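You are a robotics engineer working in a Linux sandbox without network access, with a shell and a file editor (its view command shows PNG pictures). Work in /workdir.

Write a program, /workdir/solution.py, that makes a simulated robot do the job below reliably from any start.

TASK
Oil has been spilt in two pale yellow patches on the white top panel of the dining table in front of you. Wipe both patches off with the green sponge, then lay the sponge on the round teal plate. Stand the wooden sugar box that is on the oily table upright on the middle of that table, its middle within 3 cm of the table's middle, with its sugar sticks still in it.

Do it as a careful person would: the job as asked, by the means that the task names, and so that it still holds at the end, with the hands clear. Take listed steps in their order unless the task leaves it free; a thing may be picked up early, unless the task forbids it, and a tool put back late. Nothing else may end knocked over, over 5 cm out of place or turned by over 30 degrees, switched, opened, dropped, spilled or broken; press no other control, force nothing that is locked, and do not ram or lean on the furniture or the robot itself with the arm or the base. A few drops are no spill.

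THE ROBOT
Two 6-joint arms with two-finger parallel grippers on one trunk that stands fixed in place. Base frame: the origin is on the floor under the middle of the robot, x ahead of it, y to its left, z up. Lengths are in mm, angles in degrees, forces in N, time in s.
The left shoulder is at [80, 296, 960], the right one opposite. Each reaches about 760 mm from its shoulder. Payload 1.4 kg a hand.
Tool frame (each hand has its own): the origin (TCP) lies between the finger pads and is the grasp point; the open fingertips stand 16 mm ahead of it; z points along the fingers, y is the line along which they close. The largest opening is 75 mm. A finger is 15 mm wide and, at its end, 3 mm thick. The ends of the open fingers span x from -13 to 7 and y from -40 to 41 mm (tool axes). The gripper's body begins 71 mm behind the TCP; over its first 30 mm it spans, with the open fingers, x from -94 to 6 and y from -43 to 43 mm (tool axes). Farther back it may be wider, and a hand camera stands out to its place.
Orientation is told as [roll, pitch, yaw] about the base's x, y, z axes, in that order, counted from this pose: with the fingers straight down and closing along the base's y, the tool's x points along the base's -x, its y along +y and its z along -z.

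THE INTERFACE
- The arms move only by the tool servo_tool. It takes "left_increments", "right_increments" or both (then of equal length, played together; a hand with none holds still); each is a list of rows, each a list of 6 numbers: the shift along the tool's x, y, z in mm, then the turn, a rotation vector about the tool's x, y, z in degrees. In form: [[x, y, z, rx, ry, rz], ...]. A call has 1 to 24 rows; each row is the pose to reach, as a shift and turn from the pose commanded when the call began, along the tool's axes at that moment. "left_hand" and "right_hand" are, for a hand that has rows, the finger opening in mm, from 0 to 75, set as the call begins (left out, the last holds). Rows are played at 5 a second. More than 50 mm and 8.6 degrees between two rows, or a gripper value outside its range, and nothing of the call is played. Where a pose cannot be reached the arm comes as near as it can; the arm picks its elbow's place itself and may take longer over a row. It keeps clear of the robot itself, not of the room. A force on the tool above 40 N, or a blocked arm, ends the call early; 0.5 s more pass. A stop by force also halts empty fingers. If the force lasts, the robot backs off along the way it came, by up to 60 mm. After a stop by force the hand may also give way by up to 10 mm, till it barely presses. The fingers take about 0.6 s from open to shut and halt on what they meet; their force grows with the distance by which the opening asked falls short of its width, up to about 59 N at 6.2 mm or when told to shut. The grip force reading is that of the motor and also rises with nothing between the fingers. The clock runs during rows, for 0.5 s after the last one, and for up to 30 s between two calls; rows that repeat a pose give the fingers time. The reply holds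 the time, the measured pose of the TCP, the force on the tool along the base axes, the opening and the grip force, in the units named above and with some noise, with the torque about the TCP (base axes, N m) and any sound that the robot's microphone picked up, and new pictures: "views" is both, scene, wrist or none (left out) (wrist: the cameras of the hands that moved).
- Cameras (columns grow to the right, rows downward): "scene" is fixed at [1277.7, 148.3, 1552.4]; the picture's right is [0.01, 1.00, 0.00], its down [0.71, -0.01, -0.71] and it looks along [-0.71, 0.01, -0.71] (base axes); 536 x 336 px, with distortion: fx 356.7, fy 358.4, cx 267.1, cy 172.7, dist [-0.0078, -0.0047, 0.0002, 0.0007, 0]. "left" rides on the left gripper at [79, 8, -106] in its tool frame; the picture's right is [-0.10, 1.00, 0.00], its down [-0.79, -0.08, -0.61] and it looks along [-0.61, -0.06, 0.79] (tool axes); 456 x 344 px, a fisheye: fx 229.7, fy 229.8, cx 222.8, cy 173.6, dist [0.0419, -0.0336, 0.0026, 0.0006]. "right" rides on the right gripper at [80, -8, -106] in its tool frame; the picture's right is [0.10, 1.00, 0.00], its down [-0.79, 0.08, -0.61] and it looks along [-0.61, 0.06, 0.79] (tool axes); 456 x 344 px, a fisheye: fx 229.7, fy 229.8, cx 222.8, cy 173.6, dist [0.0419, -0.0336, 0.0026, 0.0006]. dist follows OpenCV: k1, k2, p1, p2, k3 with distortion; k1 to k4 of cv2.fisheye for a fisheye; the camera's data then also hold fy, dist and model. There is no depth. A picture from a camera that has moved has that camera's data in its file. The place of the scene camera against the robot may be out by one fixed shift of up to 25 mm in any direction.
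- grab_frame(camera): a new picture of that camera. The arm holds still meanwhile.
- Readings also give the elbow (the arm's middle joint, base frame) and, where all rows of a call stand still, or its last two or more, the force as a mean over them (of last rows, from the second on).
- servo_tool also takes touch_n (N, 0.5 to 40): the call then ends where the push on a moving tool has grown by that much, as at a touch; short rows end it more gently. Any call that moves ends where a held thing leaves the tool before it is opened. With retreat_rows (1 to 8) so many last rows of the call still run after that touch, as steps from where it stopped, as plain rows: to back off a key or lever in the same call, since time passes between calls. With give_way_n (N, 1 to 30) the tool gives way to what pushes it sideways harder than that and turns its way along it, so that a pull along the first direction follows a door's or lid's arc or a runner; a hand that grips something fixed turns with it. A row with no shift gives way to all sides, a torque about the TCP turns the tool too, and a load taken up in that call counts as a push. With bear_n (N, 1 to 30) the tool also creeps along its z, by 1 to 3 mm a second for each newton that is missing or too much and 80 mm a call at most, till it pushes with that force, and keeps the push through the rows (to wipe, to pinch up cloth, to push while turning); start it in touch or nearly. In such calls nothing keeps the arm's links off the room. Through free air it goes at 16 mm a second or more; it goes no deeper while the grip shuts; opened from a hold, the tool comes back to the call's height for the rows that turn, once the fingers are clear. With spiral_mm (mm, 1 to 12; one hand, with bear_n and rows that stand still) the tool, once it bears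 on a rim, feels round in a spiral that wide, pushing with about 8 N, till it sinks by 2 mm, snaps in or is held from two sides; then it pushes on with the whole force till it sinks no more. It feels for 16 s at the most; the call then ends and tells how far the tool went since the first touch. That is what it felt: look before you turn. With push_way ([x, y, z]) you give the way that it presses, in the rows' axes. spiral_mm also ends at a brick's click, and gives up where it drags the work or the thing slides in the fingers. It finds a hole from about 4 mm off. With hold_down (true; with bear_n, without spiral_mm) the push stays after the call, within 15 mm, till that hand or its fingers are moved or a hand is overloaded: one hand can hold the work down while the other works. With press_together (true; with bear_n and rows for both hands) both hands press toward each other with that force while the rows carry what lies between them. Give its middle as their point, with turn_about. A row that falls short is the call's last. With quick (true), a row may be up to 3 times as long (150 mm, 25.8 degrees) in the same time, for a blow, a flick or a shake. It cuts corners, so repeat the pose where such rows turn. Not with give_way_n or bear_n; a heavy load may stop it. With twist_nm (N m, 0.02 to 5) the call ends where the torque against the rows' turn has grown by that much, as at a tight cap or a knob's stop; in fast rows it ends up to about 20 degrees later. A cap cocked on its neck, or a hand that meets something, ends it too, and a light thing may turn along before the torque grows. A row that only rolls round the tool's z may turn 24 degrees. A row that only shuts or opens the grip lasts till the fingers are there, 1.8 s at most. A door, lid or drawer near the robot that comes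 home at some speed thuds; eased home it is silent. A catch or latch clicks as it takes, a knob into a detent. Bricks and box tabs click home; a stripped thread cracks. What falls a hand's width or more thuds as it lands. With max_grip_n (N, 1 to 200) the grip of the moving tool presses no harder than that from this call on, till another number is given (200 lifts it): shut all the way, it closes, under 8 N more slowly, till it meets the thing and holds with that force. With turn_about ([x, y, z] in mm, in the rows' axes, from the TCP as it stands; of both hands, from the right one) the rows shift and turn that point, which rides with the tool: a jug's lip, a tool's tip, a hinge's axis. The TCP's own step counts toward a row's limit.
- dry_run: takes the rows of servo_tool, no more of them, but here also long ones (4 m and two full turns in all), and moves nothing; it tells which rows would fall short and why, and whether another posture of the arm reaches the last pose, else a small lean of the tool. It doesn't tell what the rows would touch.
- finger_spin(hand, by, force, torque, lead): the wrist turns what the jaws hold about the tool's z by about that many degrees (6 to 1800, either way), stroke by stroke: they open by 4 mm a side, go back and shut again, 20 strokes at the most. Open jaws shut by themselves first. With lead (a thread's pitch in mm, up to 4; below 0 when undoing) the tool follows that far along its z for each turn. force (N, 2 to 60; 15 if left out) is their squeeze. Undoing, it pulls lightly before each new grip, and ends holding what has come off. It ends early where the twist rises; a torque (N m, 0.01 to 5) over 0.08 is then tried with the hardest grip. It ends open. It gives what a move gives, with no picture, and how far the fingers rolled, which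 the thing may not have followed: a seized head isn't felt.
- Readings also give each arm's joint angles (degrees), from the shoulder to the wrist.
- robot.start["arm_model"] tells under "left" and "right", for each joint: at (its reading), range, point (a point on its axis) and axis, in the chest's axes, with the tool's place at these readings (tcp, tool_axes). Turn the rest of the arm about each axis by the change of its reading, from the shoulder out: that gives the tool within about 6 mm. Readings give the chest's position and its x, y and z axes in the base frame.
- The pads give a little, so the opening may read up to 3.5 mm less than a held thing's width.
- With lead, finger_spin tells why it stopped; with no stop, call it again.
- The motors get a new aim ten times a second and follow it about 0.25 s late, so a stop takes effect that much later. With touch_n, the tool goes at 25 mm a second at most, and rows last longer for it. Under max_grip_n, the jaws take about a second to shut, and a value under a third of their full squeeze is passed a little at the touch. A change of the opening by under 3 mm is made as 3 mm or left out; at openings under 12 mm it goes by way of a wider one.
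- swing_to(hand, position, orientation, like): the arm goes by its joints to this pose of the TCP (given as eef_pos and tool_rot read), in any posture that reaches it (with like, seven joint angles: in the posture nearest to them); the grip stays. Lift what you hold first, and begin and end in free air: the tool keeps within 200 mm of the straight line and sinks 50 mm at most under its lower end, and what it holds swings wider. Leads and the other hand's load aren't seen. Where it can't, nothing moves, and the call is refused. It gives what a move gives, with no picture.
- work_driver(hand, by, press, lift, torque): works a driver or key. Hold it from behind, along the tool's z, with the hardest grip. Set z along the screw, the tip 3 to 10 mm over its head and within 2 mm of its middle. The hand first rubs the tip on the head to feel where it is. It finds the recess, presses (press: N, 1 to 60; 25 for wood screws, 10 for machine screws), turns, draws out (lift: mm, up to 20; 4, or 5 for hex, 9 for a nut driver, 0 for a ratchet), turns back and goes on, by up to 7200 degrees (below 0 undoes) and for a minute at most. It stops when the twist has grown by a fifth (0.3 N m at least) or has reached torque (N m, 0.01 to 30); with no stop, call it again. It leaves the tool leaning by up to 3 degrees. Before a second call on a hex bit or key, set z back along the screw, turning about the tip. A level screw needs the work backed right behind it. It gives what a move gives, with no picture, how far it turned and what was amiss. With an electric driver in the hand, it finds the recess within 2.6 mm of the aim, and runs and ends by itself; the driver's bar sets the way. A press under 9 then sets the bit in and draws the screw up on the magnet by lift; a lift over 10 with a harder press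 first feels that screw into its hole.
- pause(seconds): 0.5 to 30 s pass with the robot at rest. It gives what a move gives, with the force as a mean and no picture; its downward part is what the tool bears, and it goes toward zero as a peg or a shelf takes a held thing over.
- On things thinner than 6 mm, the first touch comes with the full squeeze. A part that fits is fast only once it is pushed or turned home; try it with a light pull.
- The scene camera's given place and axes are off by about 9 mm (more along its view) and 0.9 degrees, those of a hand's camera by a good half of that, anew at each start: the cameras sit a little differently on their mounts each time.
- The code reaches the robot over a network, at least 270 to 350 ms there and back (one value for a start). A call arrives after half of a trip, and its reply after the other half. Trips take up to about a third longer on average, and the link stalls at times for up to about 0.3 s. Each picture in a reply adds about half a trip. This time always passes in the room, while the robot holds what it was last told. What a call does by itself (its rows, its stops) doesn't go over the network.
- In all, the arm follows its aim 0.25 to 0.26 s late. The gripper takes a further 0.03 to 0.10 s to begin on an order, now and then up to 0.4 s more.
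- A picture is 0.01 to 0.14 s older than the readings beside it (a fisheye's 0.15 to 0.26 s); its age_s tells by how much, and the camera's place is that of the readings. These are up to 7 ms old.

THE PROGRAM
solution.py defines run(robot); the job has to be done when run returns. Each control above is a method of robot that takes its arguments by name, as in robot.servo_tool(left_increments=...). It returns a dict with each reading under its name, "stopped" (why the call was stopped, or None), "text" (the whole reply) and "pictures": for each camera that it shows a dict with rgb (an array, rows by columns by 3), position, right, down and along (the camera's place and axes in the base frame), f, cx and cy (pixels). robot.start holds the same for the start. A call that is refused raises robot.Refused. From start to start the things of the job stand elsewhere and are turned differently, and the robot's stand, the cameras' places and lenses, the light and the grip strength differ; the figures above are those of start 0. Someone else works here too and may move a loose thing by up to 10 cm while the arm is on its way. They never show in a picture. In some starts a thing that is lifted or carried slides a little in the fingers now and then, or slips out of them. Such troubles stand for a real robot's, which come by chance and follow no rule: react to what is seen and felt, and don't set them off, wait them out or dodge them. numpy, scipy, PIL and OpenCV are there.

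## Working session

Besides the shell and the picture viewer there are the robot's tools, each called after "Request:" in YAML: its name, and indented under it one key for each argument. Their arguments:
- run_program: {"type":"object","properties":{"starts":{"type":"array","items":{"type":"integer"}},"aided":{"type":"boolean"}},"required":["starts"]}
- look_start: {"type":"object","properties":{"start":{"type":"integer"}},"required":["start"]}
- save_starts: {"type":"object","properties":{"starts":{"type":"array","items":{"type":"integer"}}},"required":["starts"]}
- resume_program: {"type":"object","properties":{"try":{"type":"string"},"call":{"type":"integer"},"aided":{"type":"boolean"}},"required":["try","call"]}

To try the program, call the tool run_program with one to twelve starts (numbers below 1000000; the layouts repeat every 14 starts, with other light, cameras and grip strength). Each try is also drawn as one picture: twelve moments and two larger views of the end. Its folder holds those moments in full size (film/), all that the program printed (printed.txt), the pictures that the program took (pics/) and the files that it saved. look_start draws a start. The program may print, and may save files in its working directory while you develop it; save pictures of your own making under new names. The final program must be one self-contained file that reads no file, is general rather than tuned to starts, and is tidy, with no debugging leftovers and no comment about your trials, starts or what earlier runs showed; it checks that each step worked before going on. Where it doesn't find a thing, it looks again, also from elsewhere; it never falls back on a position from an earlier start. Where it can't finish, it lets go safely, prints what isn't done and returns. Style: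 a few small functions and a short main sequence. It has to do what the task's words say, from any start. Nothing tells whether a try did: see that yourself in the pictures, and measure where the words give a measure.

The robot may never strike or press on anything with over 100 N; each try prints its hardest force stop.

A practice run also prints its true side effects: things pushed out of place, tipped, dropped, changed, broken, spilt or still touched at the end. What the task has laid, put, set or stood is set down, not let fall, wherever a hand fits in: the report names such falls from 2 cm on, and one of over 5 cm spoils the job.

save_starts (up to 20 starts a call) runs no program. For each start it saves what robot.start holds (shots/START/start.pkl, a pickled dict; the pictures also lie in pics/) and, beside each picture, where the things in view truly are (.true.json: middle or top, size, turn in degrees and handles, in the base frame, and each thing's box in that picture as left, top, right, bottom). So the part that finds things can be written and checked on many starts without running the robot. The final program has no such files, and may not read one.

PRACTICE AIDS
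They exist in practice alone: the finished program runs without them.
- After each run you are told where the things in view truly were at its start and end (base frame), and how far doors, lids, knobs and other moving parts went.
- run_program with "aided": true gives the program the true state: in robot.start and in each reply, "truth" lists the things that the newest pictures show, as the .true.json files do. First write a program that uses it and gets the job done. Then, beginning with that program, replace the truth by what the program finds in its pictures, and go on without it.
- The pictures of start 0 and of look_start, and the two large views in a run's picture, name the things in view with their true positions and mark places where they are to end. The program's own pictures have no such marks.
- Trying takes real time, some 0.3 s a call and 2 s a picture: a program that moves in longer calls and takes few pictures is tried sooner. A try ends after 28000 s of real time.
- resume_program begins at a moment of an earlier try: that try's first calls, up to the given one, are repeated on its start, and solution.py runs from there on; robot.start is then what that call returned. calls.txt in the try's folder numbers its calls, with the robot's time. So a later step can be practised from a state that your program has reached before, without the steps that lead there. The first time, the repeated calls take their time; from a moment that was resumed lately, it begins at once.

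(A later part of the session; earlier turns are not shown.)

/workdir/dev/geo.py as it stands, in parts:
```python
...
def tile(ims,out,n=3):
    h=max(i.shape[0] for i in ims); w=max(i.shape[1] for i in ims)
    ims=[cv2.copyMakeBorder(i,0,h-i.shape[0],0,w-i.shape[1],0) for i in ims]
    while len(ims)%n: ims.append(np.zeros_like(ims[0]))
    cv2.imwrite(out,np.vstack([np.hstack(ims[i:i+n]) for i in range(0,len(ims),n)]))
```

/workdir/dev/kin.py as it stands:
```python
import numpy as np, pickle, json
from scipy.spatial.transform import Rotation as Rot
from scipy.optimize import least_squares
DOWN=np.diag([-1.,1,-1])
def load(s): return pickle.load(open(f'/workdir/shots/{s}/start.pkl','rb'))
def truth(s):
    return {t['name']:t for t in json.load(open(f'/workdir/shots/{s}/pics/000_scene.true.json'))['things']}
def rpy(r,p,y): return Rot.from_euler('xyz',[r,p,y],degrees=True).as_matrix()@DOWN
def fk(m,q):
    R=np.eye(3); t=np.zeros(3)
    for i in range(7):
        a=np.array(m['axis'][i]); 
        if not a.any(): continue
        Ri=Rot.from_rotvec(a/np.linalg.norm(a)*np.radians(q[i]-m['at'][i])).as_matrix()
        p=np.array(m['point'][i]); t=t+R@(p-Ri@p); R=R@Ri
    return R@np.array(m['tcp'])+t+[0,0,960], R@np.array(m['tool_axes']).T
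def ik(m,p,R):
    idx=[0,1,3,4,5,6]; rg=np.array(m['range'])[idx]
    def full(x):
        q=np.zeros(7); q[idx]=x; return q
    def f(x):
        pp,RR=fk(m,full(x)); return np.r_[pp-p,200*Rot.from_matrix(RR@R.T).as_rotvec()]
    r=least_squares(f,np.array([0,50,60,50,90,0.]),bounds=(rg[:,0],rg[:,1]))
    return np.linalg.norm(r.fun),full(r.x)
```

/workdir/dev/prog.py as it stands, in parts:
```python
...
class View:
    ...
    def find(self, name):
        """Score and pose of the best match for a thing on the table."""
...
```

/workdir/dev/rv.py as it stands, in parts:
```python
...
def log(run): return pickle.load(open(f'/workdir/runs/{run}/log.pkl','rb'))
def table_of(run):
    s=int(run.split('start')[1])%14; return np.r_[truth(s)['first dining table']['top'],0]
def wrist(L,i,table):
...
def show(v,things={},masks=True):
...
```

View /workdir/dev/m1.png

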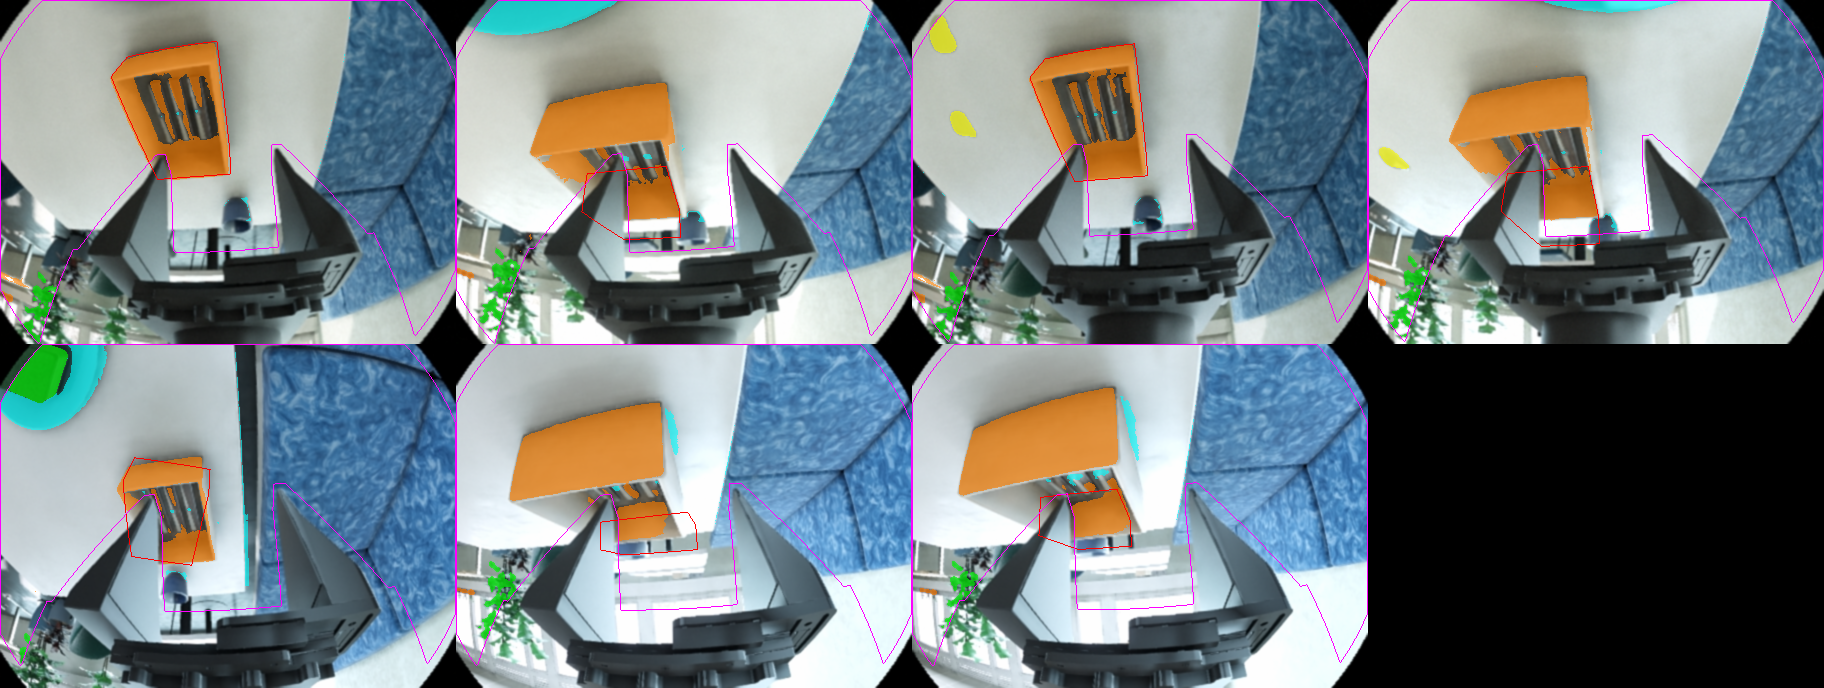

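```bash
cd /workdir; ls; ls dev runs; wc -l dev/*.py; cat dev/prog.py
```

```text
dev
pics
runs
shots
solution.py
start0
dev:
colours.py
exp1.py
fit0.py
fit1.pkl
fit1.py
fit15.pkl
geo.py
kin.py
m1.png
m15.png
m2.png
montage.py
oil.pkl
prog.py
prog_v1.py
rec.py
reg_all.pkl
reg_all.py
rv.py
see.py
see_old.py
t_col.py
t_grip.py
t_oil.py
t_room.py
t_scene.py
t_wrist0.py
t_wrist1.py
t_wrist2.py
top.py
vis.py
z.png

runs:
002_start1
002_start15
005_start1
006_start0
006_start1
006_start3
    17 dev/colours.py
   131 dev/exp1.py
    65 dev/fit0.py
    31 dev/fit1.py
    41 dev/geo.py
    24 dev/kin.py
    10 dev/montage.py
   632 dev/prog.py
   426 dev/prog_v1.py
    92 dev/rec.py
     9 dev/reg_all.py
    26 dev/rv.py
   208 dev/see.py
   208 dev/see_old.py
    17 dev/t_col.py
    15 dev/t_grip.py
    18 dev/t_oil.py
    13 dev/t_room.py
    24 dev/t_scene.py
    16 dev/t_wrist0.py
    20 dev/t_wrist1.py
    22 dev/t_wrist2.py
    12 dev/top.py
    20 dev/vis.py
  2097 total
"""Wipe the oil off the table, lay the sponge on the plate and stand the sugar box in the middle.

The scene camera gives a map of the table. Before each grip the hand's camera ties that arm's readings
to the map. Lengths are in mm, angles in degrees; a pose is (x, y, z of the thing's foot, yaw).
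"""
from collections import namedtuple

import cv2
import numpy as np
from scipy.spatial import ConvexHull
from scipy.spatial.transform import Rotation

UP = np.array([0.0, 0.0, 1.0])
TOP = 750.0             # height of the table
PLATE_WELL = 6.0        # height of the plate's floor over the table
LIFT = 13.0             # loads travel low, so that one that slips does not fall far
WIPE_FORCE = 3.0
HOVER = np.array([-10.0, 0.0, 42.0])  # from a grip to the last look before it

WRIST, CAMERA = (-43, 0, -240), (79, 0, -106)  # in the tool frame
OPEN_TIPS = np.array([[6.0, -39.0, 15.0], [6.0, 39.0, 15.0]])
STRETCH = 516.0         # from shoulder to wrist
BEAM = 195.0            # a low hand camera has to stay ahead of the robot's shoulder beam
PITCHES = (5, 10, 15, 20, 25, 30, 34, 38)  # a hand that leans forward reaches farther

# Places for the TCP in the thing's axes, squeeze, gap of a good grip, and how far the held thing sags.
Hold = namedtuple("Hold", "grips force gap sag")
HOLDS = {
    "sponge": Hold([(-8, 0, 27)], 15, (16, 48), 5),
    "box": Hold([(-10, 52.5, 45), (-35, 52.5, 45), (-55, 52.5, 45)], 200, (0.8, 10), 1),
}


class Setback(Exception):
    """Something did not go as planned; the step may be tried again."""


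# ---------------------------------------------------------------- geometry

def turn(vector):
    return Rotation.from_rotvec(vector, degrees=True).as_matrix()


def tool_axes(roll, pitch, yaw):
    return Rotation.from_euler("xyz", [roll, pitch, yaw], degrees=True).as_matrix() @ np.diag([-1.0, 1.0, -1.0])


def spot(pose, offset):
    """Base-frame place of points that are given in a thing's own axes."""
    return pose[:3] + np.asarray(offset, float) @ turn(UP * pose[3]).T


def apart(a, b):
    return np.linalg.norm(a[:2] - b[:2])


def prism(length, width, low, high, radius=0.0):
    """Corners of an upright block with rounded edges, about its middle."""
    angles = np.radians(np.arange(0, 91, 15 if radius > 20 else 45))
    arc = np.c_[length / 2 + radius * (np.cos(angles) - 1), width / 2 + radius * (np.sin(angles) - 1)]
    ring = np.unique(np.vstack([arc * (sx, sy) for sx in (-1, 1) for sy in (-1, 1)]).round(2), axis=0)
    return np.vstack([np.c_[ring, np.full(len(ring), z)] for z in (low, high)])


SHAPES = {
    "table": prism(690, 680, -24, 0),
    "sponge": prism(90, 60, 1, 32, 7),
    "plate": np.vstack([prism(190, 190, 14, 16, 95), prism(170, 170, 0, 1, 85)]),
    "box": prism(170, 110, 0, 55),
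}


def corners(name, pose):
    return spot(pose, SHAPES[name])


def gripper_parts(gap):
    """Convex parts of the gripper, a little oversize, in the tool frame."""
    sections = ((9, 18, 5), (-10, 18, 5), (9, -62, 30), (-75, -62, 30))
    fingers = [np.array([[x, side * (gap / 2 + y), z] for x, z, thick in sections for y in (-2, thick)])
               for side in (-1, 1)]
    return fingers + [np.array([[x, y, z] for x in (-100, 9) for y in (-70, 70) for z in (-60, -200)])]


def beyond(points, body):
    """How far all the points lie beyond one side of a convex body, seen from above."""
    sides = ConvexHull(body[:, :2]).equations
    return (np.atleast_2d(points)[:, :2] @ sides[:, :2].T + sides[:, 2]).min(axis=0).max()


def miss_angle(rays, body):
    """By what angle rays from the origin miss a convex body; below 0 they hit it."""
    planes = ConvexHull(np.vstack([body, np.zeros(3)])).equations
    return (rays @ planes[np.abs(planes[:, 3]) < 1e-6, :3].T).max(axis=-1)


def robust_fit(errors, spread, widest):
    """Parameters (expected within spread of zero) that null most of the errors."""
    spread = np.array(spread, float)
    x, unit = np.zeros(len(spread)), np.eye(len(spread))
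    for scale in np.geomspace(widest, 1.5, 14).tolist() + [1.5] * 3:
        e = errors(x * spread)
        slope = np.array([errors((x + 0.01 * d) * spread) - e for d in unit]) / 0.01
        weighted = slope / (1 + (e / scale) ** 2) ** 2 / (2 * scale) ** 2
        x -= np.linalg.solve(weighted @ slope.T + unit, weighted @ e + x)
    return x * spread


# ---------------------------------------------------------------- seeing

def blobs(mask, least):
    """Connected parts of a mask with at least so many pixels, the largest first."""
    _, labels, stats, _ = cv2.connectedComponentsWithStats(mask.astype(np.uint8))
    areas = stats[1:, cv2.CC_STAT_AREA]
    return [labels == i + 1 for i in np.argsort(-areas) if areas[i] >= least]


def morph(mask, operation, size):
    kernel = cv2.getStructuringElement(cv2.MORPH_ELLIPSE, (size, size))
    return cv2.morphologyEx(mask.astype(np.uint8), operation, kernel) > 0


class View:
    """A picture with its camera's place, its pixels' rays and their colours against the white top."""

    def __init__(self, picture):
        self.rgb = cv2.GaussianBlur(picture["rgb"].astype(np.float32), (0, 0), 0.7)
        self.eye = np.array(picture["position"], float)
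        self.axes = Rotation.from_matrix(np.transpose([picture[k] for k in ("right", "down", "along")])).as_matrix()
        self.focal = picture["f"]
        self.lever = np.zeros(3)    # from the camera to the point about which it may be tilted
        self.doubt = (0, 0, 0)      # of its height and of its two tilts
        height, width = self.rgb.shape[:2]
        self.pixels = np.dstack(np.meshgrid(np.arange(width), np.arange(height))).astype(float)
        lens = np.array([[self.focal, 0, picture["cx"]], [0, picture["fy"], picture["cy"]], [0, 0, 1]])
        undistort = (cv2.fisheye if picture["model"] == "fisheye" else cv2).undistortPoints
        flat = undistort(self.pixels.reshape(-1, 1, 2), lens, np.array(picture["dist"], float))
        rays = np.dstack([flat.reshape(height, width, 2), np.ones((height, width))])
        self.rays = rays / np.linalg.norm(rays, axis=2, keepdims=True)
        self.hidden = self.rays[..., 2] < 0.47
        self.hidden[[0, -1]] = self.hidden[:, [0, -1]] = True

    def misfit(self, rays, body, tilt=(0, 0, 0)):
        """Pixels by which rays miss a body if the camera is tilted so."""
        local = ((body - self.eye - self.lever) @ turn(tilt) + self.lever) @ self.axes
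        return miss_angle(rays, local) * self.focal + 0.5

    def covered_by(self, body, margin=0):
        return self.misfit(self.rays, body) < margin + 0.5

    def on_plane(self, mask, z=TOP):
        """Where the rays of these pixels meet a level plane."""
        rays = self.rays[mask] @ self.axes.T
        return self.eye[:2] + rays[:, :2] * ((z - self.eye[2]) / np.minimum(rays[:, 2:], -0.01))

    def outline(self, mask):
        """Rays along the outer edge of a mask, except where something hides it."""
        contours = cv2.findContours(mask.astype(np.uint8), cv2.RETR_EXTERNAL, cv2.CHAIN_APPROX_NONE)[0]
        u, v = np.vstack([c[:, 0] for c in contours] + [np.zeros((0, 2), int)]).T
        return self.rays[v, u][~morph(self.hidden, cv2.MORPH_DILATE, 5)[v, u]]

    def against_top(self):
        """Log colours with the top's shading and the camera's colour cast divided out."""
        colour = np.log(self.rgb + 10)
        u, v = (self.pixels / self.focal - 1).transpose(2, 0, 1)
        terms = np.dstack([np.ones_like(u), u, v, u * u, u * v, v * v])
        seen, basis = colour[self.top][::5], terms[self.top][::5]
        usual = np.median(seen[seen[:, 1] > np.median(seen[:, 1]) - 0.1], axis=0)
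        rest = seen - usual
        for limit in (0.3, 0.2, 0.15, 0.12):
            bare = (np.abs(rest[:, 1]) < limit) & (np.ptp(rest, axis=1) < limit / 3)
            b = basis[bare]
            shading = np.linalg.solve(b.T @ b + np.eye(6) * 3, b.T @ (seen[bare] - usual))
            rest = seen - usual - basis @ shading
        return (colour - usual - np.clip(terms @ shading, -0.5, 0.3)).transpose(2, 0, 1)

    def classify(self, table):
        """Sort the pixels by colour. A shadow takes on the tint of what casts it, so dark pixels need more."""
        self.table = corners("table", table)
        self.top = self.covered_by(self.table, -2) & ~self.hidden
        if self.top.sum() < 2000:
            raise Setback("the table is out of view")
        red, green, blue = self.against_top()
        warm, cool, dark = red - green, blue - green, np.clip(-green, 0, 1)
        self.masks = {
            "table": np.minimum(red, blue) > -0.5,
            "sponge": (warm < -0.15) & (cool < -0.11) & (cool < 0.4 * warm),
            "plate": (warm < -0.045) & (cool > warm / 3 - 0.02) & (cool < 0.02 - warm / 2) & (dark < 0.9) & self.top,
            "box": (warm > 0.035 + 0.09 * dark) & (cool < -0.03) & (warm > -cool / 3),
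            "oil": (cool < -0.045 - 0.2 * dark) & (np.abs(warm) < -cool / 3) & (dark < 0.4) & self.top,
        }

    def find_table(self):
        """Pose of the table; the camera's given height and axes are corrected so that its outline fits."""
        dim = self.rgb.min(axis=2)
        white = dim > 0.7 * np.percentile(dim, 90)
        cells = np.arange(-100, 1400, 10), np.arange(-800, 800, 10)
        votes = np.histogram2d(*self.on_plane(np.ones_like(white)).T, cells, weights=white.ravel() - 0.5)[0]
        score = cv2.blur(np.sign(votes), (68, 69), borderType=cv2.BORDER_CONSTANT)
        i, j = np.unravel_index(score.argmax(), score.shape)
        table = np.array([cells[0][i], cells[1][j], TOP, 0.0])
        self.classify(table)
        white = morph(self.masks["table"] & ~self.hidden, cv2.MORPH_OPEN, 5)
        edge = self.outline(sum((part for part in blobs(white, 300) if (part & self.top).sum() > 300), white * 0))
        x = robust_fit(lambda x: self.misfit(edge, corners("table", table + x[:4]), x[4:]),
                       [100, 100, 15, 10, 0.6, 0.6, 0.6], 20)
        self.eye, self.axes = self.eye - UP * x[2], turn(x[4:]) @ self.axes
        return table + x[:4] * (1, 1, 0, 1)

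    def fit(self, name, part, start):
        """Score from 0 to 1 and pose of the thing whose shape best explains a blob."""
        def errors(x, rays=self.outline(part)):
            return self.misfit(rays, corners(name, start + x[:4]), (x[4], x[5], 0)) - x[6]

        x = robust_fit(errors, [60, 60, self.doubt[0], 30, *self.doubt[1:], 0.7], 15)
        shape = (errors(x, self.rays) < 0.5) & ~self.hidden
        return (shape & part).sum() / (shape | part).sum() * np.mean(1 / (1 + (errors(x) / 3) ** 2)), start + x[:4]

    def find(self, name):
        """Score and pose of the best match for a thing on the table."""
        mask = morph(self.masks[name] & ~self.hidden, cv2.MORPH_OPEN, 2 if name == "box" else 3)
        fits = [(0.0, None)]
        for part in blobs(morph(mask, cv2.MORPH_CLOSE, 5), 60):
            middle = np.median(self.on_plane(part, TOP + SHAPES[name][:, 2].max() / 2), axis=0)
            if len(self.outline(part)) >= 20 and beyond(middle, self.table) < 0:
                yaws = (0,) if name == "plate" else (0, 45, 90, -45)
                fits += [self.fit(name, part, np.r_[middle, TOP, yaw]) for yaw in yaws]
        return max(fits, key=lambda fit: fit[0])

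    def find_oil(self, things, least):
        """Middles of the yellow spots of at least so many pixels, the largest first."""
        mask = self.masks["oil"].copy()
        for name, pose in things.items():
            mask &= ~self.covered_by(corners(name, pose), 4)
        return [self.on_plane(part).mean(axis=0) for part in blobs(morph(mask, cv2.MORPH_OPEN, 3), least)]

    def mount_error(self, place, axes):
        """How far a hand camera sits from its given place (tool frame), judged by the open fingertips; or None."""
        green, seen = self.rgb[..., 1], []
        for tip in OPEN_TIPS:
            way = (place + axes @ tip - self.eye) @ self.axes
            near = self.rays @ way > np.cos(0.09) * np.linalg.norm(way)
            dark = near & (green < 0.55 * np.percentile(green[near], 80))
            if dark.sum() < 20:
                return None
            apex = dark & (self.pixels[..., 1] < np.nonzero(dark)[0].min() + 3)
            if not 4 <= apex.sum() <= 21 or (morph(apex, cv2.MORPH_DILATE, 5) & ~near).any():
                return None
            seen.append(axes.T @ self.axes @ self.rays[apex].mean(axis=0))
        across = [np.eye(3) - np.outer(ray, ray) / (ray @ ray) for ray in seen]
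        eye = np.linalg.solve(sum(across), sum(a @ tip for a, tip in zip(across, OPEN_TIPS)))
        return eye - axes.T @ (self.eye - place)


class Map:
    """Where the table and the things on it are, as the scene camera sees them."""

    def __init__(self, picture):
        view = View(picture)
        self.table = view.find_table()
        self.camera, self.things = (view.eye, view.axes), {}
        self.update(picture)

    def update(self, picture):
        """Take in a new picture. A half hidden thing keeps its pose unless it has plainly moved."""
        self.view, self.seen = View(picture), set()
        self.view.eye, self.view.axes = self.camera
        self.view.classify(self.table)
        for name in ("sponge", "plate", "box"):
            score, pose = self.view.find(name)
            if score > 0.35:
                self.seen.add(name)
                if score > 0.7 or name not in self.things or apart(pose, self.things[name]) > 20:
                    self.things[name] = pose

    def in_the_way(self, name, poses, margin):
        """Height of the tallest other thing that one comes near on its way between these poses."""
        swept = np.vstack([corners(name, pose) for pose in poses])
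        others = [corners(other, pose) for other, pose in self.things.items() if other != name]
        return max([0] + [np.ptp(b[:, 2]) for b in others if max(beyond(swept, b), beyond(b, swept)) < margin])


# ---------------------------------------------------------------- moving

class Arm:
    """One arm. Its places are those of the map: the readings less an offset."""
< truncated lines 360-383 >
...f.mounts.append(mount)
        view.eye += self.axes @ np.median(self.mounts or [np.zeros(3)], axis=0) - self.offset
        view.lever, view.doubt = self.place - view.eye, (4, 2.5, 2.5)
        for part in gripper_parts(self.gap):
            view.hidden |= view.covered_by(part @ self.axes.T + self.place)
        return view

    def towards(self, point):
        """The pose on the table at a point that faces away from the shoulder."""
        x, y = point[:2] + self.offset[:2] - self.shoulder[:2]
        return np.r_[point[:2], TOP, np.degrees(np.arctan2(y, x))]

    def aligned(self, pose):
        """The same pose of an oblong thing, told by the end that is farther from the shoulder."""
        heading = self.towards(pose)[3]
        return np.r_[pose[:3], heading + (pose[3] - heading + 90) % 180 - 90]

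    def reaches(self, poses, grip, pitch, slack=10):
        for pose in poses:
            wrist, camera = spot(pose, grip) + self.offset + (WRIST, CAMERA) @ tool_axes(0, -pitch, pose[3]).T
            if np.linalg.norm(wrist - self.shoulder) > STRETCH - slack or camera[0] < BEAM:
                return False
        return True

    def plan(self, name, poses):
        """A grip and a lean of the hand with which it can hold a thing at all these poses, or None."""
        return next(((np.array(grip, float), pitch) for slack in (28, 12) for grip in HOLDS[name].grips
                     for pitch in PITCHES if self.reaches(poses, grip, pitch, slack)), None)

    def play(self, rows, gap=None, **options):
        if gap is not None:
            options[self.side + "_hand"] = gap
        self.resting = False
        self.note(self.robot.servo_tool(**{self.side + "_increments": np.round(rows, 2).tolist()}, **options))
        if self.load and self.gap < HOLDS[self.load].gap[0]:
            name, self.load = self.load, None
            raise Setback(f"the {name} slipped out of the fingers")
        if self.reply["stopped"]:
            raise Setback(self.reply["stopped"])

    def stand(self, rows, **options):
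        self.play(np.zeros((rows, 6)), **options)

    def step(self, shift, spin=(0, 0, 0), pace=10, **options):
        """Shift and turn along the tool's axes, by so many mm a row."""
        count = np.clip(np.ceil(max(np.linalg.norm(shift) / pace, np.linalg.norm(spin) / 6)), 1, 24)
        self.play(np.linspace(0, np.r_[shift, spin], int(count) + 1)[1:], **options)

    def move(self, place, pitch, yaw, within=np.inf, pace=25):
        """Go straight to a pose and return how far off it is. Soft joints fall short, so add what is left."""
        self.pitch, self.yaw, allowance = pitch, yaw, 30
        while True:
            spin = Rotation.from_matrix(self.axes.T @ tool_axes(0, -pitch, yaw)).as_rotvec(degrees=True)
            self.step(self.axes.T @ (place - self.place), spin, pace)
            off = np.linalg.norm(place - self.place)
            allowance -= max(off, 6)
            if off < within or allowance < 0 or "out of reach" in self.reply["text"]:
                return off

    def rest(self):
        if not self.resting:
            self.move(self.shoulder * (1, 1.35, 1) + (210, 0, 20) - self.offset, 0, 0, pace=40)
            self.resting = True

    def overlook(self, point, short, height):
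        """Bring the hand's camera over a point of the table."""
        pose = self.towards(point)
        distance = apart(pose + np.r_[self.offset, 0], self.shoulder)
        self.move(spot(pose, (np.clip(distance - short, 260, 485) - distance, 0, height)), 10, pose[3], pace=35)

    def grasp(self, name, pose, grip, pitch):
        hold = HOLDS[name]
        for above, pace in ((HOVER, 10), (HOVER / 3, 10), (0, 6)):
            off = self.move(spot(pose, grip + above), pitch, pose[3], 3, pace)
        if off > 7:
            raise Setback(f"the fingers do not get down round the {name}")
        self.stand(8, gap=0, max_grip_n=hold.force)
        if not hold.gap[0] < self.gap < hold.gap[1]:
            raise Setback(f"the fingers missed the {name}")
        along, _, height = (self.place - pose[:3]) @ turn(UP * pose[3])
        self.load, self.grip = name, np.array([along, grip[1], height + hold.sag])

    def load_pose(self):
        return np.r_[spot(np.r_[self.place, self.yaw], -self.grip)[:2], TOP, self.yaw]

    def bring(self, pose, height, pace=15):
        """Move the held thing to so much above a pose."""
        return self.move(spot(pose, self.grip) + UP * height, self.pitch, pose[3], 4, pace)

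    def release(self):
        self.load = None
        self.stand(6, gap=75)
        for rise, pace in ((50, 10), (80, 25)):
            self.move(self.place + UP * rise, self.pitch, self.yaw, pace=pace)

    def scrub(self, pose, ends):
        """Press the sponge on the table and draw it sideways to each of these distances from a pose."""
        axes, across = self.axes, turn(UP * pose[3])[:, 1]
        press = dict(bear_n=WIPE_FORCE, push_way=(axes.T @ -UP).round(3).tolist())
        self.stand(10, **press)
        for end in ends:
            way = np.sign(end - across @ (self.place - pose[:3]))
            for _ in range(3):
                left = end - across @ (self.place - pose[:3])
                if left * way > 4:
                    self.step(axes.T @ across * left, **press)
        while self.place[2] < TOP + self.grip[2] + 3:
            self.step(axes.T @ UP * 20)


# ---------------------------------------------------------------- the job

class Job:
    def __init__(self, robot):
        self.robot, self.map = robot, Map(robot.start["pictures"]["scene"])
        self.arms = self.left, self.right = Arm(robot, "left"), Arm(robot, "right")
        self.patches, self.dirty = self.map.view.find_oil(self.map.things, 40)[:2], None

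    def look(self):
        self.map.update(self.robot.grab_frame(camera="scene")["pictures"]["scene"])

    def sight(self, arm, names):
        """Look with a hand's camera and tie its arm to the map by these things. Gives the view and their poses."""
        arm.stand(1, views="both")
        self.map.update(arm.reply["pictures"]["scene"])
        view, known = arm.view(), self.map.things
        view.classify(self.map.table)
        found = {name: pose for name in names for score, pose in [view.find(name)] if score > 0.55}
        errors = [pose - known[name] for name, pose in found.items() if name in known and apart(pose, known[name]) < 60]
        error = np.mean(errors or [np.zeros(4)], axis=0) * (1, 1, 1, 0)
        arm.offset, view.eye = arm.offset + error[:3], view.eye - error[:3]
        return view, {name: pose - error for name, pose in found.items()}

    def surveys(self, *points):
        """Views by a free hand's camera: over these points, then over each quarter of the table."""
        quarters = spot(self.map.table, [(x, y, 0) for x in (-170, 120) for y in (-160, 160)])
        for point in (*points, *quarters):
            arm = min((arm for arm in self.arms if not arm.load), key=lambda arm: apart(point, arm.shoulder))
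            self.clear(arm)
            arm.overlook(point, 90, 210)
            view = self.sight(arm, [name for name in self.map.things if name in self.map.seen - {self.right.load}])[0]
            arm.rest()
            yield view

    def clear(self, keep=None):
        """Take the empty hands out of the way."""
        for arm in self.arms:
            if arm is not keep and not arm.load:
                arm.rest()

    def locate(self, name):
        """Where a thing is now."""
        self.look()
        known = self.map.things
        if name in self.map.seen:
            return known[name]
        for view in self.surveys(*[known.pop(name)] if name in known else []):
            score, pose = view.find(name)
            if name in self.map.seen or score > 0.45:
                return known.setdefault(name, pose)
        raise Setback(f"the {name} is nowhere to be seen")

    def pick_up(self, arm, name, *wishes):
        """Grip a thing so that the arm can bring it to all poses of the first wish that allows it; else False."""
        self.clear(arm)
        arm.overlook(self.map.things[name], 30, 150)
        rough = self.sight(arm, [name])[1].get(name)
        if rough is None:
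            raise Setback(f"the hand's camera does not find the {name}")
        self.map.things[name] = rough = arm.aligned(rough)
        plan = next(filter(None, (arm.plan(name, [rough, *poses]) for poses in wishes)), None)
        if plan is None:
            return False
        grip, pitch = plan
        arm.move(spot(rough, grip + HOVER), pitch, rough[3], 6)
        pose = arm.aligned(self.sight(arm, [name])[1].get(name, self.map.things[name]))
        if apart(pose, rough) > 20 or abs(pose[3] - rough[3]) > 15:
            raise Setback(f"the {name} has moved")
        arm.grasp(name, pose, grip, pitch)
        return True

    def carry(self, arm, goal):
        """Bring the held thing over a goal, just high enough to clear what stands on the way."""
        start = arm.load_pose()
        height = LIFT + self.map.in_the_way(arm.load, [start, goal], 10)
        arm.bring(start, height, 8)
        if arm.bring(goal, height) > 20:
            raise Setback(f"the {arm.load} does not get to its place")

    def put_down(self, arm, pose, height=0):
        name = arm.load
        arm.bring(pose, height, 5)
        arm.release()
        self.map.things.pop(name, None)

    def pass_sponge(self, arm):
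        """Set the sponge on a free spot in front of the robot, where either hand can grip it as it needs."""
        spots = [np.array([430.0, y, TOP, 0.0]) for y in (-30, -70, -110, 10, -150, 50)]
        goal = min(spots, key=lambda pose: self.map.in_the_way("sponge", [pose], 35))
        if not arm.load and not self.pick_up(arm, "sponge", [goal]):
            raise Setback("the sponge is out of reach")
        self.carry(arm, goal)
        self.put_down(arm, goal)
        arm.rest()

    def nearer_arm(self, name):
        pose = self.locate(name)
        return min(self.arms, key=lambda arm: apart(pose, arm.shoulder))

    def wipe(self, patch):
        arm = self.right
        pose = arm.towards(patch)

        def beside(side):
            """The wrist yields forward under the press, so the sponge starts a little short."""
            return np.r_[spot(pose, (-8, side, 0)), pose[3]]

        right, left = (next((sign * swing for swing in (32, 22)
                             if not self.map.in_the_way("sponge", [beside(sign * swing)], 12)), sign * 12)
                       for sign in (-1, 1))
        self.carry(arm, beside(right))
        arm.bring(beside(right), 0, 8)
        arm.scrub(pose, (left, right, left, right, 0))

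    def oil_gone(self):
        if self.dirty is None:
            views = self.surveys()
            while len(self.patches) < 2 and (view := next(views, None)):
                self.patches += [p for p in view.find_oil(self.map.things, 150)
                                 if all(apart(p, other) > 60 for other in self.patches)]
            if not self.patches:
                raise Setback("no oil is to be seen")
            self.dirty = list(self.patches)
        elif not self.dirty:
            view = next(self.surveys(np.mean(self.patches, axis=0)))
            spots = self.map.view.find_oil(self.map.things, 9) + view.find_oil(self.map.things, 12)
            near = [[s for s in spots if apart(s, patch) < 50] for patch in self.patches]
            self.dirty = [spots[0] for spots in near if spots]
        return not self.dirty

    def wipe_oil(self):
        arm = self.right
        self.dirty.sort(key=lambda patch: -apart(patch, arm.shoulder))
        if not arm.load:
            self.locate("sponge")
            poses = [arm.towards(patch) for patch in self.patches]
            plate = [arm.towards(self.map.things["plate"])] if "plate" in self.map.things else []
            if not self.pick_up(arm, "sponge", poses + plate, poses):
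                return self.pass_sponge(self.nearer_arm("sponge"))
        while self.dirty:
            self.look()
            self.wipe(self.dirty[0])
            self.dirty.pop(0)
        self.carry(arm, arm.towards(min(self.patches, key=lambda patch: patch[0]) - (0, 140)))

    def sponge_laid(self):
        return not self.right.load and apart(self.locate("plate"), self.locate("sponge")) < 35

    def lay_sponge(self):
        arm, plate = self.right, self.locate("plate")
        if arm.load and not arm.reaches([arm.towards(plate)], arm.grip, arm.pitch):
            return self.pass_sponge(arm)
        if not arm.load:
            sponge = self.locate("sponge")
            arm = next((a for a in self.arms if a.plan("sponge", [a.aligned(sponge), a.towards(plate)])), None)
            if arm is None or not self.pick_up(arm, "sponge", [arm.towards(plate)]):
                return self.pass_sponge(self.nearer_arm("sponge"))
        for _ in range(3):
            goal = arm.towards(self.map.things["plate"])
            self.carry(arm, goal)
            self.look()
            if apart(goal, self.map.things["plate"]) < 20:
                break
        self.put_down(arm, goal, PLATE_WELL)
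        arm.rest()

    def box_centred(self):
        return apart(self.locate("box"), self.map.table) < 13

    def centre_box(self):
        if not self.pick_up(self.left, "box", [self.map.table]):
            raise Setback("the box is out of reach")
        self.carry(self.left, self.map.table)
        self.put_down(self.left, self.map.table)
        self.left.rest()

    def let_go(self):
        """Set down what the hands hold, where it is, and take them away."""
        for arm in self.arms:
            try:
                if arm.load:
                    self.put_down(arm, arm.load_pose())
                elif arm.place[2] < TOP + 140:
                    arm.release()
                arm.rest()
            except (Setback, self.robot.Refused) as trouble:
                print("Trouble in letting go:", trouble)

    def achieve(self, done, act, tries=6):
        """Act until the check is passed."""
        for left in range(tries, -1, -1):
            try:
                if done():
                    return True
                if left:
                    act()
            except (Setback, self.robot.Refused) as trouble:
                print("Setback:", trouble)
                self.let_go()
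        return False


def run(robot):
    job = Job(robot)
    wiped = job.achieve(job.oil_gone, job.wipe_oil)
    laid = job.achieve(job.sponge_laid, job.lay_sponge)
    centred = job.achieve(job.box_centred, job.centre_box)
    laid = laid and job.achieve(job.sponge_laid, job.lay_sponge)
    job.let_go()
    for done, task in ((wiped, "wipe the oil off"), (laid, "lay the sponge on the plate"),
                       (centred, "stand the box in the middle")):
        if not done:
            print("Not done:", task)
```

```bash
cd /workdir; cat dev/rec.py; cat dev/rv.py; cat dev/t_room.py
```

```text
# ---------------------------------------------------------------- recorder (development only)
import pickle as _pickle, traceback as _tb
np.set_printoptions(suppress=True, linewidth=170)
_run, _find, _oil, _play, _view, _upd, _sight = run, View.find, View.find_oil, Arm.play, Arm.view, Map.update, Job.sight
_LOG = []


def _f(self, name):
    score, pose = _find(self, name)
    if any(self.doubt):
        print(f"    [{len(_LOG) - 1}] wrist {name} {None if pose is None else pose.round(1)} score {score:.2f}")
    else:
        self._txt = getattr(self, "_txt", "") + f" {name} {None if pose is None else pose[[0, 1, 3]].round().astype(int)} {score:.2f}"
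    return score, pose


def _o(self, *a):
    r = _oil(self, *a)
    print("    oil", "wrist" if any(self.doubt) else "scene", [p.round() for p in r])
    return r


def _p(self, rows, gap=None, **o):
    try:
        _play(self, rows, gap, **o)
    finally:
        r, s = self.reply, self.side
        extra = [l for l in r["text"].split("\n") if not l.startswith(("left_", "right_", "clock", "chest", "right joints", "left joints", "truth"))]
        o.pop("push_way", None)
        print(f"  {len(_LOG) - 1} t{r['clock']} {s[0]} n{len(rows)} {self.place.round(1)} {r[s + '_tool_rot']} F{r[s + '_contact_force']} gap {self.gap} {r[s + '_grip_force']}N", gap if gap is not None else "", o or "", [e[:250] for e in extra] or "")


def _v(self):
    n = len(self.mounts)
    v = _view(self)
    if len(self.mounts) > n:
        print("    mount", self.side, self.mounts[-1].round(1))
    return v


def _u(self, picture):
    _upd(self, picture)
    print(f"    [{len(_LOG) - 1}] scene", getattr(self.view, "_txt", ""), "table", self.table[[0, 1, 3]].round(1))


def _s(self, arm, names):
    r = _sight(self, arm, names)
    print("    offset", arm.side, arm.offset.round(1))
    return r


def _named(cls, name):
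    inner = getattr(cls, name)

    def outer(self, *a, **k):
        print("##", name)
        r = inner(self, *a, **k)
        if r is not None:
            print("##", name, "->", r)
        return r
    setattr(cls, name, outer)


View.find, View.find_oil, Arm.play, Arm.view, Map.update, Job.sight = _f, _o, _p, _v, _u, _s
for _n in ("oil_gone", "wipe_oil", "wipe", "sponge_laid", "lay_sponge", "pass_sponge", "box_centred", "centre_box", "let_go", "put_down"):
    _named(Job, _n)


class _Rec:
    def __init__(self, robot):
        self._r, self.start, self.Refused = robot, robot.start, robot.Refused
        _LOG.append(("start", {}, robot.start))

    def __getattr__(self, name):
        def call(**kw):
            reply = getattr(self._r, name)(**kw)
            _LOG.append((name, kw, reply))
            return reply
        return call


def run(robot):
    _LOG.clear()
    try:
        _run(_Rec(robot))
    except Exception:
        print(_tb.format_exc())
    finally:
        _pickle.dump(_LOG, open("log.pkl", "wb"))
        print("\n" * 1500 + "end")
from geo import *
import prog
COL={'sponge':(0,255,0),'plate':(255,255,0),'box':(0,128,255),'mug':(255,0,0),'oil':(0,255,255)}
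def log(run): return pickle.load(open(f'/workdir/runs/{run}/log.pkl','rb'))
def table_of(run):
    s=int(run.split('start')[1])%14; return np.r_[truth(s)['first dining table']['top'],0]
def wrist(L,i,table):
    n,k,r=L[i]; side=[c for c in r['pictures'] if c!='scene'][0]
    t=np.array(r[side+'_eef_pos']); R=rpy(*r[side+'_tool_rot']); ms=[]
    for n2,k2,r2 in L[:i+1]:
        if side in r2.get('pictures',{}) and r2.get(side+'_finger_gap',0)>74 and n2!='start':
            m=prog.View(r2['pictures'][side]).mount_error(np.array(r2[side+'_eef_pos']),rpy(*r2[side+'_tool_rot']))
            if m is not None: ms.append(m); break
    v=prog.View(r['pictures'][side]); v.eye=v.eye+R@np.median(ms or [np.zeros(3)],axis=0); v.lever,v.doubt=t-v.eye,(4,2.5,2.5)
    for b in prog.gripper_parts(r[side+'_finger_gap']): v.hidden|=v.covered_by(b@R.T+t)
    v.classify(table); v.raw=r['pictures'][side]['rgb'][:,:,::-1].copy(); return v
def show(v,things={},masks=True):
    im=v.rgb[:,:,::-1].clip(0,255).astype(np.uint8).copy()
    if masks:
        for k,c in COL.items():
            if k in v.masks: m=v.masks[k]&~v.hidden; im[m]=(im[m]*.4+np.array(c)*.6).astype(np.uint8)
    for k,p in things.items():
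        if p is None: continue
        m=v.covered_by(prog.corners(k,p)); im[m&~prog.morph(m,cv2.MORPH_ERODE,3)]=(0,0,255)
    m=v.hidden; im[m&~prog.morph(m,cv2.MORPH_ERODE,3)]=(255,0,255)
    return im
from geo import *
import prog,time,sys
E={k:[] for k in('sponge','plate','box')}; SC={k:[] for k in E}
for s in range(60):
    T=truth(s); t0=time.time(); room=prog.Map(load(s)['pictures']['scene'])
    true=np.r_[T["first dining table"]["top"][:2],750,0]; o=f'{s} {(room.table-true).round(1)}'; bad=False
    loc=lambda p:(prog.turn([0,0,-room.table[3]])@np.r_[p[:2]-room.table[:2],0])[:2]
    for k,n in (('sponge','sponge'),('plate','teal plate'),('box','wooden sugar box')):
        if k not in room.things: o+=f' {k} NONE'; bad=True; continue
        e=loc(room.things[k])-(np.array(T[n]['centre'][:2])-true[:2]); E[k].append(e); sc=room.view.find(k)[0]; SC[k].append(sc); o+=f' {k} {e.round().astype(int)} {sc:.2f}'; bad|=np.abs(e).max()>7 or sc<.7
    oil=room.view.find_oil(room.things,40); o+=str([loc(p).round().astype(int).tolist() for p in oil])
    if bad or len(oil)!=2 or len(room.view.find_oil(room.things,9))!=2: print(o,len(room.view.find_oil(room.things,9)))
for k in E: print(k,np.mean(E[k],0).round(1),np.std(E[k],0).round(1),np.abs(E[k]).max(0).round(1),np.percentile(SC[k],[0,10,50]).round(2))
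```

```bash
cd /workdir; sed -n 255,295p dev/prog.py; cat dev/geo.py; cat dev/montage.py; ls runs/006_start1 runs/006_start1/pics | head -60
```

```text
class Map:
    """Where the table and the things on it are, as the scene camera sees them."""

    def __init__(self, picture):
        view = View(picture)
        self.table = view.find_table()
        self.camera, self.things = (view.eye, view.axes), {}
        self.update(picture)

    def update(self, picture):
        """Take in a new picture. A half hidden thing keeps its pose unless it has plainly moved."""
        self.view, self.seen = View(picture), set()
        self.view.eye, self.view.axes = self.camera
        self.view.classify(self.table)
        for name in ("sponge", "plate", "box"):
            score, pose = self.view.find(name)
            if score > 0.35:
                self.seen.add(name)
                if score > 0.7 or name not in self.things or apart(pose, self.things[name]) > 20:
                    self.things[name] = pose

    def in_the_way(self, name, poses, margin):
        """Height of the tallest other thing that one comes near on its way between these poses."""
        swept = np.vstack([corners(name, pose) for pose in poses])
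        others = [corners(other, pose) for other, pose in self.things.items() if other != name]
        return max([0] + [np.ptp(b[:, 2]) for b in others if max(beyond(swept, b), beyond(b, swept)) < margin])


# ---------------------------------------------------------------- moving

class Arm:
    """One arm. Its places are those of the map: the readings less an offset."""

    def __init__(self, robot, side):
        self.robot, self.side = robot, side
        self.shoulder = np.array([80.0, 296.0 if side == "left" else -296.0, 960.0])
        self.offset, self.mounts, self.load, self.resting = np.zeros(3), [], None, False
        self.note(robot.start)
        self.view()

    def note(self, reply):
import numpy as np, cv2, pickle
from kin import *
def camR(p): 
    R=np.array([p['right'],p['down'],p['along']]).T
    u,_,vt=np.linalg.svd(R); return u@vt
def project(p,P,R=None,t=None):
    R=camR(p) if R is None else R; t=p['position'] if t is None else t
    c=(np.asarray(P,float)-t)@R; k=p['dist']
    if p['model']=='fisheye':
        r=np.hypot(c[...,0],c[...,1])+1e-9; th=np.arctan2(r,c[...,2])
        d=th*(1+k[0]*th**2+k[1]*th**4+k[2]*th**6+k[3]*th**8); x=c[...,0]/r*d; y=c[...,1]/r*d
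        bad=th>1.3
    else:
        a=c[...,0]/c[...,2]; b=c[...,1]/c[...,2]; r2=a*a+b*b; g=1+k[0]*r2+k[1]*r2**2+k[4]*r2**3
        x=a*g+2*k[2]*a*b+k[3]*(r2+2*a*a); y=b*g+k[2]*(r2+2*b*b)+2*k[3]*a*b; bad=(c[...,2]<=0)|(r2>2)
    uv=np.stack([p['cx']+p['f']*x,p['cy']+p['fy']*y],-1); uv[bad]=np.nan
    return uv
def rect(c,size,yaw,z,n=40):
    a=np.radians(yaw); ex=np.array([np.cos(a),np.sin(a),0]); ey=np.array([-np.sin(a),np.cos(a),0])
    C=[np.array([c[0],c[1],z])+sx*size[0]/2*ex+sy*size[1]/2*ey for sx,sy in((1,1),(-1,1),(-1,-1),(1,-1),(1,1))]
    return np.vstack([np.linspace(C[i],C[i+1],n) for i in range(4)])
def wire(T):
    W=[]
    t=T['first dining table']; W.append(rect(t['top'],(690,680),t['yaw'],750,120))
    if 'wooden sugar box' in T:
        b=T['wooden sugar box']; W+=[rect(b['centre'],b['size'],b['yaw'],z) for z in b['foot_top_z']]
    if 'sponge' in T:
        s=T['sponge']; c=np.array(s['corners']); d=c[0]-c[1]; W+=[rect(s['centre'],(90,60),np.degrees(np.arctan2(d[1],d[0])),s['centre'][2]+z,20) for z in(-16,16)]
    if 'teal plate' in T:
        a=np.linspace(0,6.28,100); c=T['teal plate']['centre']; W.append(np.c_[c[0]+95*np.cos(a),c[1]+95*np.sin(a),a*0+766])
    return np.vstack(W)
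def draw(p,pts,S=1,im=None,col=(0,0,255)):
    if im is None: im=cv2.resize(p['rgb'][:,:,::-1],None,fx=S,fy=S,interpolation=cv2.INTER_CUBIC).copy()
    for u,v in pts:
        if np.isfinite(u) and abs(u)<2000 and abs(v)<2000: cv2.circle(im,(int(round((u+.5)*S-.5)),int(round((v+.5)*S-.5))),0 if S<2 else 1,col,-1)
    return im
def tile(ims,out,n=3):
    h=max(i.shape[0] for i in ims); w=max(i.shape[1] for i in ims)
    ims=[cv2.copyMakeBorder(i,0,h-i.shape[0],0,w-i.shape[1],0) for i in ims]
    while len(ims)%n: ims.append(np.zeros_like(ims[0]))
    cv2.imwrite(out,np.vstack([np.hstack(ims[i:i+n]) for i in range(0,len(ims),n)]))
import pickle,numpy as np,cv2,sys
def load(s): return pickle.load(open(f'/workdir/shots/{s}/start.pkl','rb'))
if __name__=='__main__':
    cam=sys.argv[1]; out=sys.argv[2]; ss=[int(x) for x in sys.argv[3:]]
    ims=[]
    for s in ss:
        im=load(s)['pictures'][cam]['rgb'][:,:,::-1].copy()
        cv2.putText(im,str(s),(5,20),0,0.7,(0,0,255),2); ims.append(im)
    while len(ims)%3: ims.append(np.zeros_like(ims[0]))
    cv2.imwrite(out,np.vstack([np.hstack(ims[i:i+3]) for i in range(0,len(ims),3)]))
runs/006_start1:
calls.txt
film
film.png
log.pkl
pics
printed.txt
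solution.py

runs/006_start1/pics:
000_left.json
000_left.png
000_right.json
000_right.png
000_scene.json
000_scene.png
001_left.json
001_left.png
005_right.json
005_right.png
006_scene.json
006_scene.png
009_right.json
009_right.png
010_scene.json
010_scene.png
016_right.json
016_right.png
019_right.json
019_right.png
022_right.json
022_right.png
035_right.json
035_right.png
036_scene.json
036_scene.png
039_right.json
039_right.png
041_scene.json
041_scene.png
046_right.json
046_right.png
047_scene.json
047_scene.png
064_right.json
064_right.png
065_scene.json
065_scene.png
068_right.json
068_right.png
070_scene.json
070_scene.png
075_right.json
075_right.png
076_scene.json
076_scene.png
084_scene.json
084_scene.png
100_scene.json
100_scene.png
```

```bash
cd /workdir; sed -n 295,320p dev/prog.py; cd dev; cat > t_box.py <<'EOF'
from rv import *
import sys
cases=[]
for run in ('006_start0','006_start1','006_start3'):
    L=log(run)
    for i,(n,k,r) in enumerate(L):
        ps=[c for c in r.get('pictures',{}) if c=='left']
        if ps and n!='start': cases.append((run,i))
print(cases)
ims=[]
for run,i in cases:
    L=log(run); 
    try: v=wrist(L,i,table_of(run))
    except Exception as e: print(run,i,e); continue
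    sc,p=v.find('box'); print(run,i,round(sc,2),None if p is None else p.round(1))
    im=show(v,{'box':p}); cv2.putText(im,f'{run} {i} {sc:.2f}',(5,20),0,0.6,(0,0,255),2); ims+=[v.raw,im]
tile(ims[:24],'z.png',4)
EOF
python t_box.py
```

```text
    def note(self, reply):
        self.reply = reply
        self.reading = np.array(reply[self.side + "_eef_pos"], float)
        self.axes = tool_axes(*reply[self.side + "_tool_rot"])
        self.gap = reply[self.side + "_finger_gap"]

    @property
    def place(self):
        return self.reading - self.offset

    def view(self):
        """The hand camera's picture in the last reply."""
        view = View(self.reply["pictures"][self.side])
        mount = view.mount_error(self.reading, self.axes) if self.gap > 74 else None
        if mount is not None and np.linalg.norm(mount) < 20:
            self.mounts.append(mount)
        view.eye += self.axes @ np.median(self.mounts or [np.zeros(3)], axis=0) - self.offset
        view.lever, view.doubt = self.place - view.eye, (4, 2.5, 2.5)
        for part in gripper_parts(self.gap):
            view.hidden |= view.covered_by(part @ self.axes.T + self.place)
        return view

    def towards(self, point):
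        """The pose on the table at a point that faces away from the shoulder."""
        x, y = point[:2] + self.offset[:2] - self.shoulder[:2]
        return np.r_[point[:2], TOP, np.degrees(np.arctan2(y, x))]
[('006_start0', 1), ('006_start0', 96), ('006_start0', 100), ('006_start0', 103), ('006_start0', 109), ('006_start0', 111), ('006_start0', 114), ('006_start0', 125), ('006_start0', 131), ('006_start1', 1), ('006_start1', 85), ('006_start1', 90), ('006_start3', 1), ('006_start3', 89), ('006_start3', 93), ('006_start3', 96), ('006_start3', 102)]
006_start0 1 0.61 [623.  230.2 749.1   1.3]
006_start0 96 0.93 [579.5 194.4 749.8  89.1]
006_start0 100 0.57 [561.  168.8 750.3  81. ]
006_start0 103 0.63 [563.3 171.1 750.3  80.5]
006_start0 109 0.04 [499.8 132.1 749.1  18.5]
006_start0 111 0.16 [548.9 192.1 750.8  94.6]
006_start0 114 0.54 [591.5 217.1 750.2  24.7]
006_start0 125 0.41 [6.187e+02 2.238e+02 7.478e+02 7.000e-01]
006_start0 131 0.28 [748.7 211.7 750.4   0.8]
006_start1 1 0.66 [ 6.149e+02  1.611e+02  7.497e+02 -1.000e-01]
006_start1 85 0.69 [ 6.099e+02  1.626e+02  7.488e+02 -5.000e-01]
006_start1 90 0.25 [ 7.405e+02  1.404e+02  7.503e+02 -1.000e-01]
006_start3 1 0.72 [780.3 307.2 750.3  97.9]
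006_start3 89 0.14 [687.7 247.  750.2 -18.8]
006_start3 93 0.43 [929.5 238.5 749.2  94.2]
006_start3 96 0.4 [853.8 226.5 748.6  -4.7]
006_start3 102 0.11 [704.4 233.5 747.3  82.6]
```

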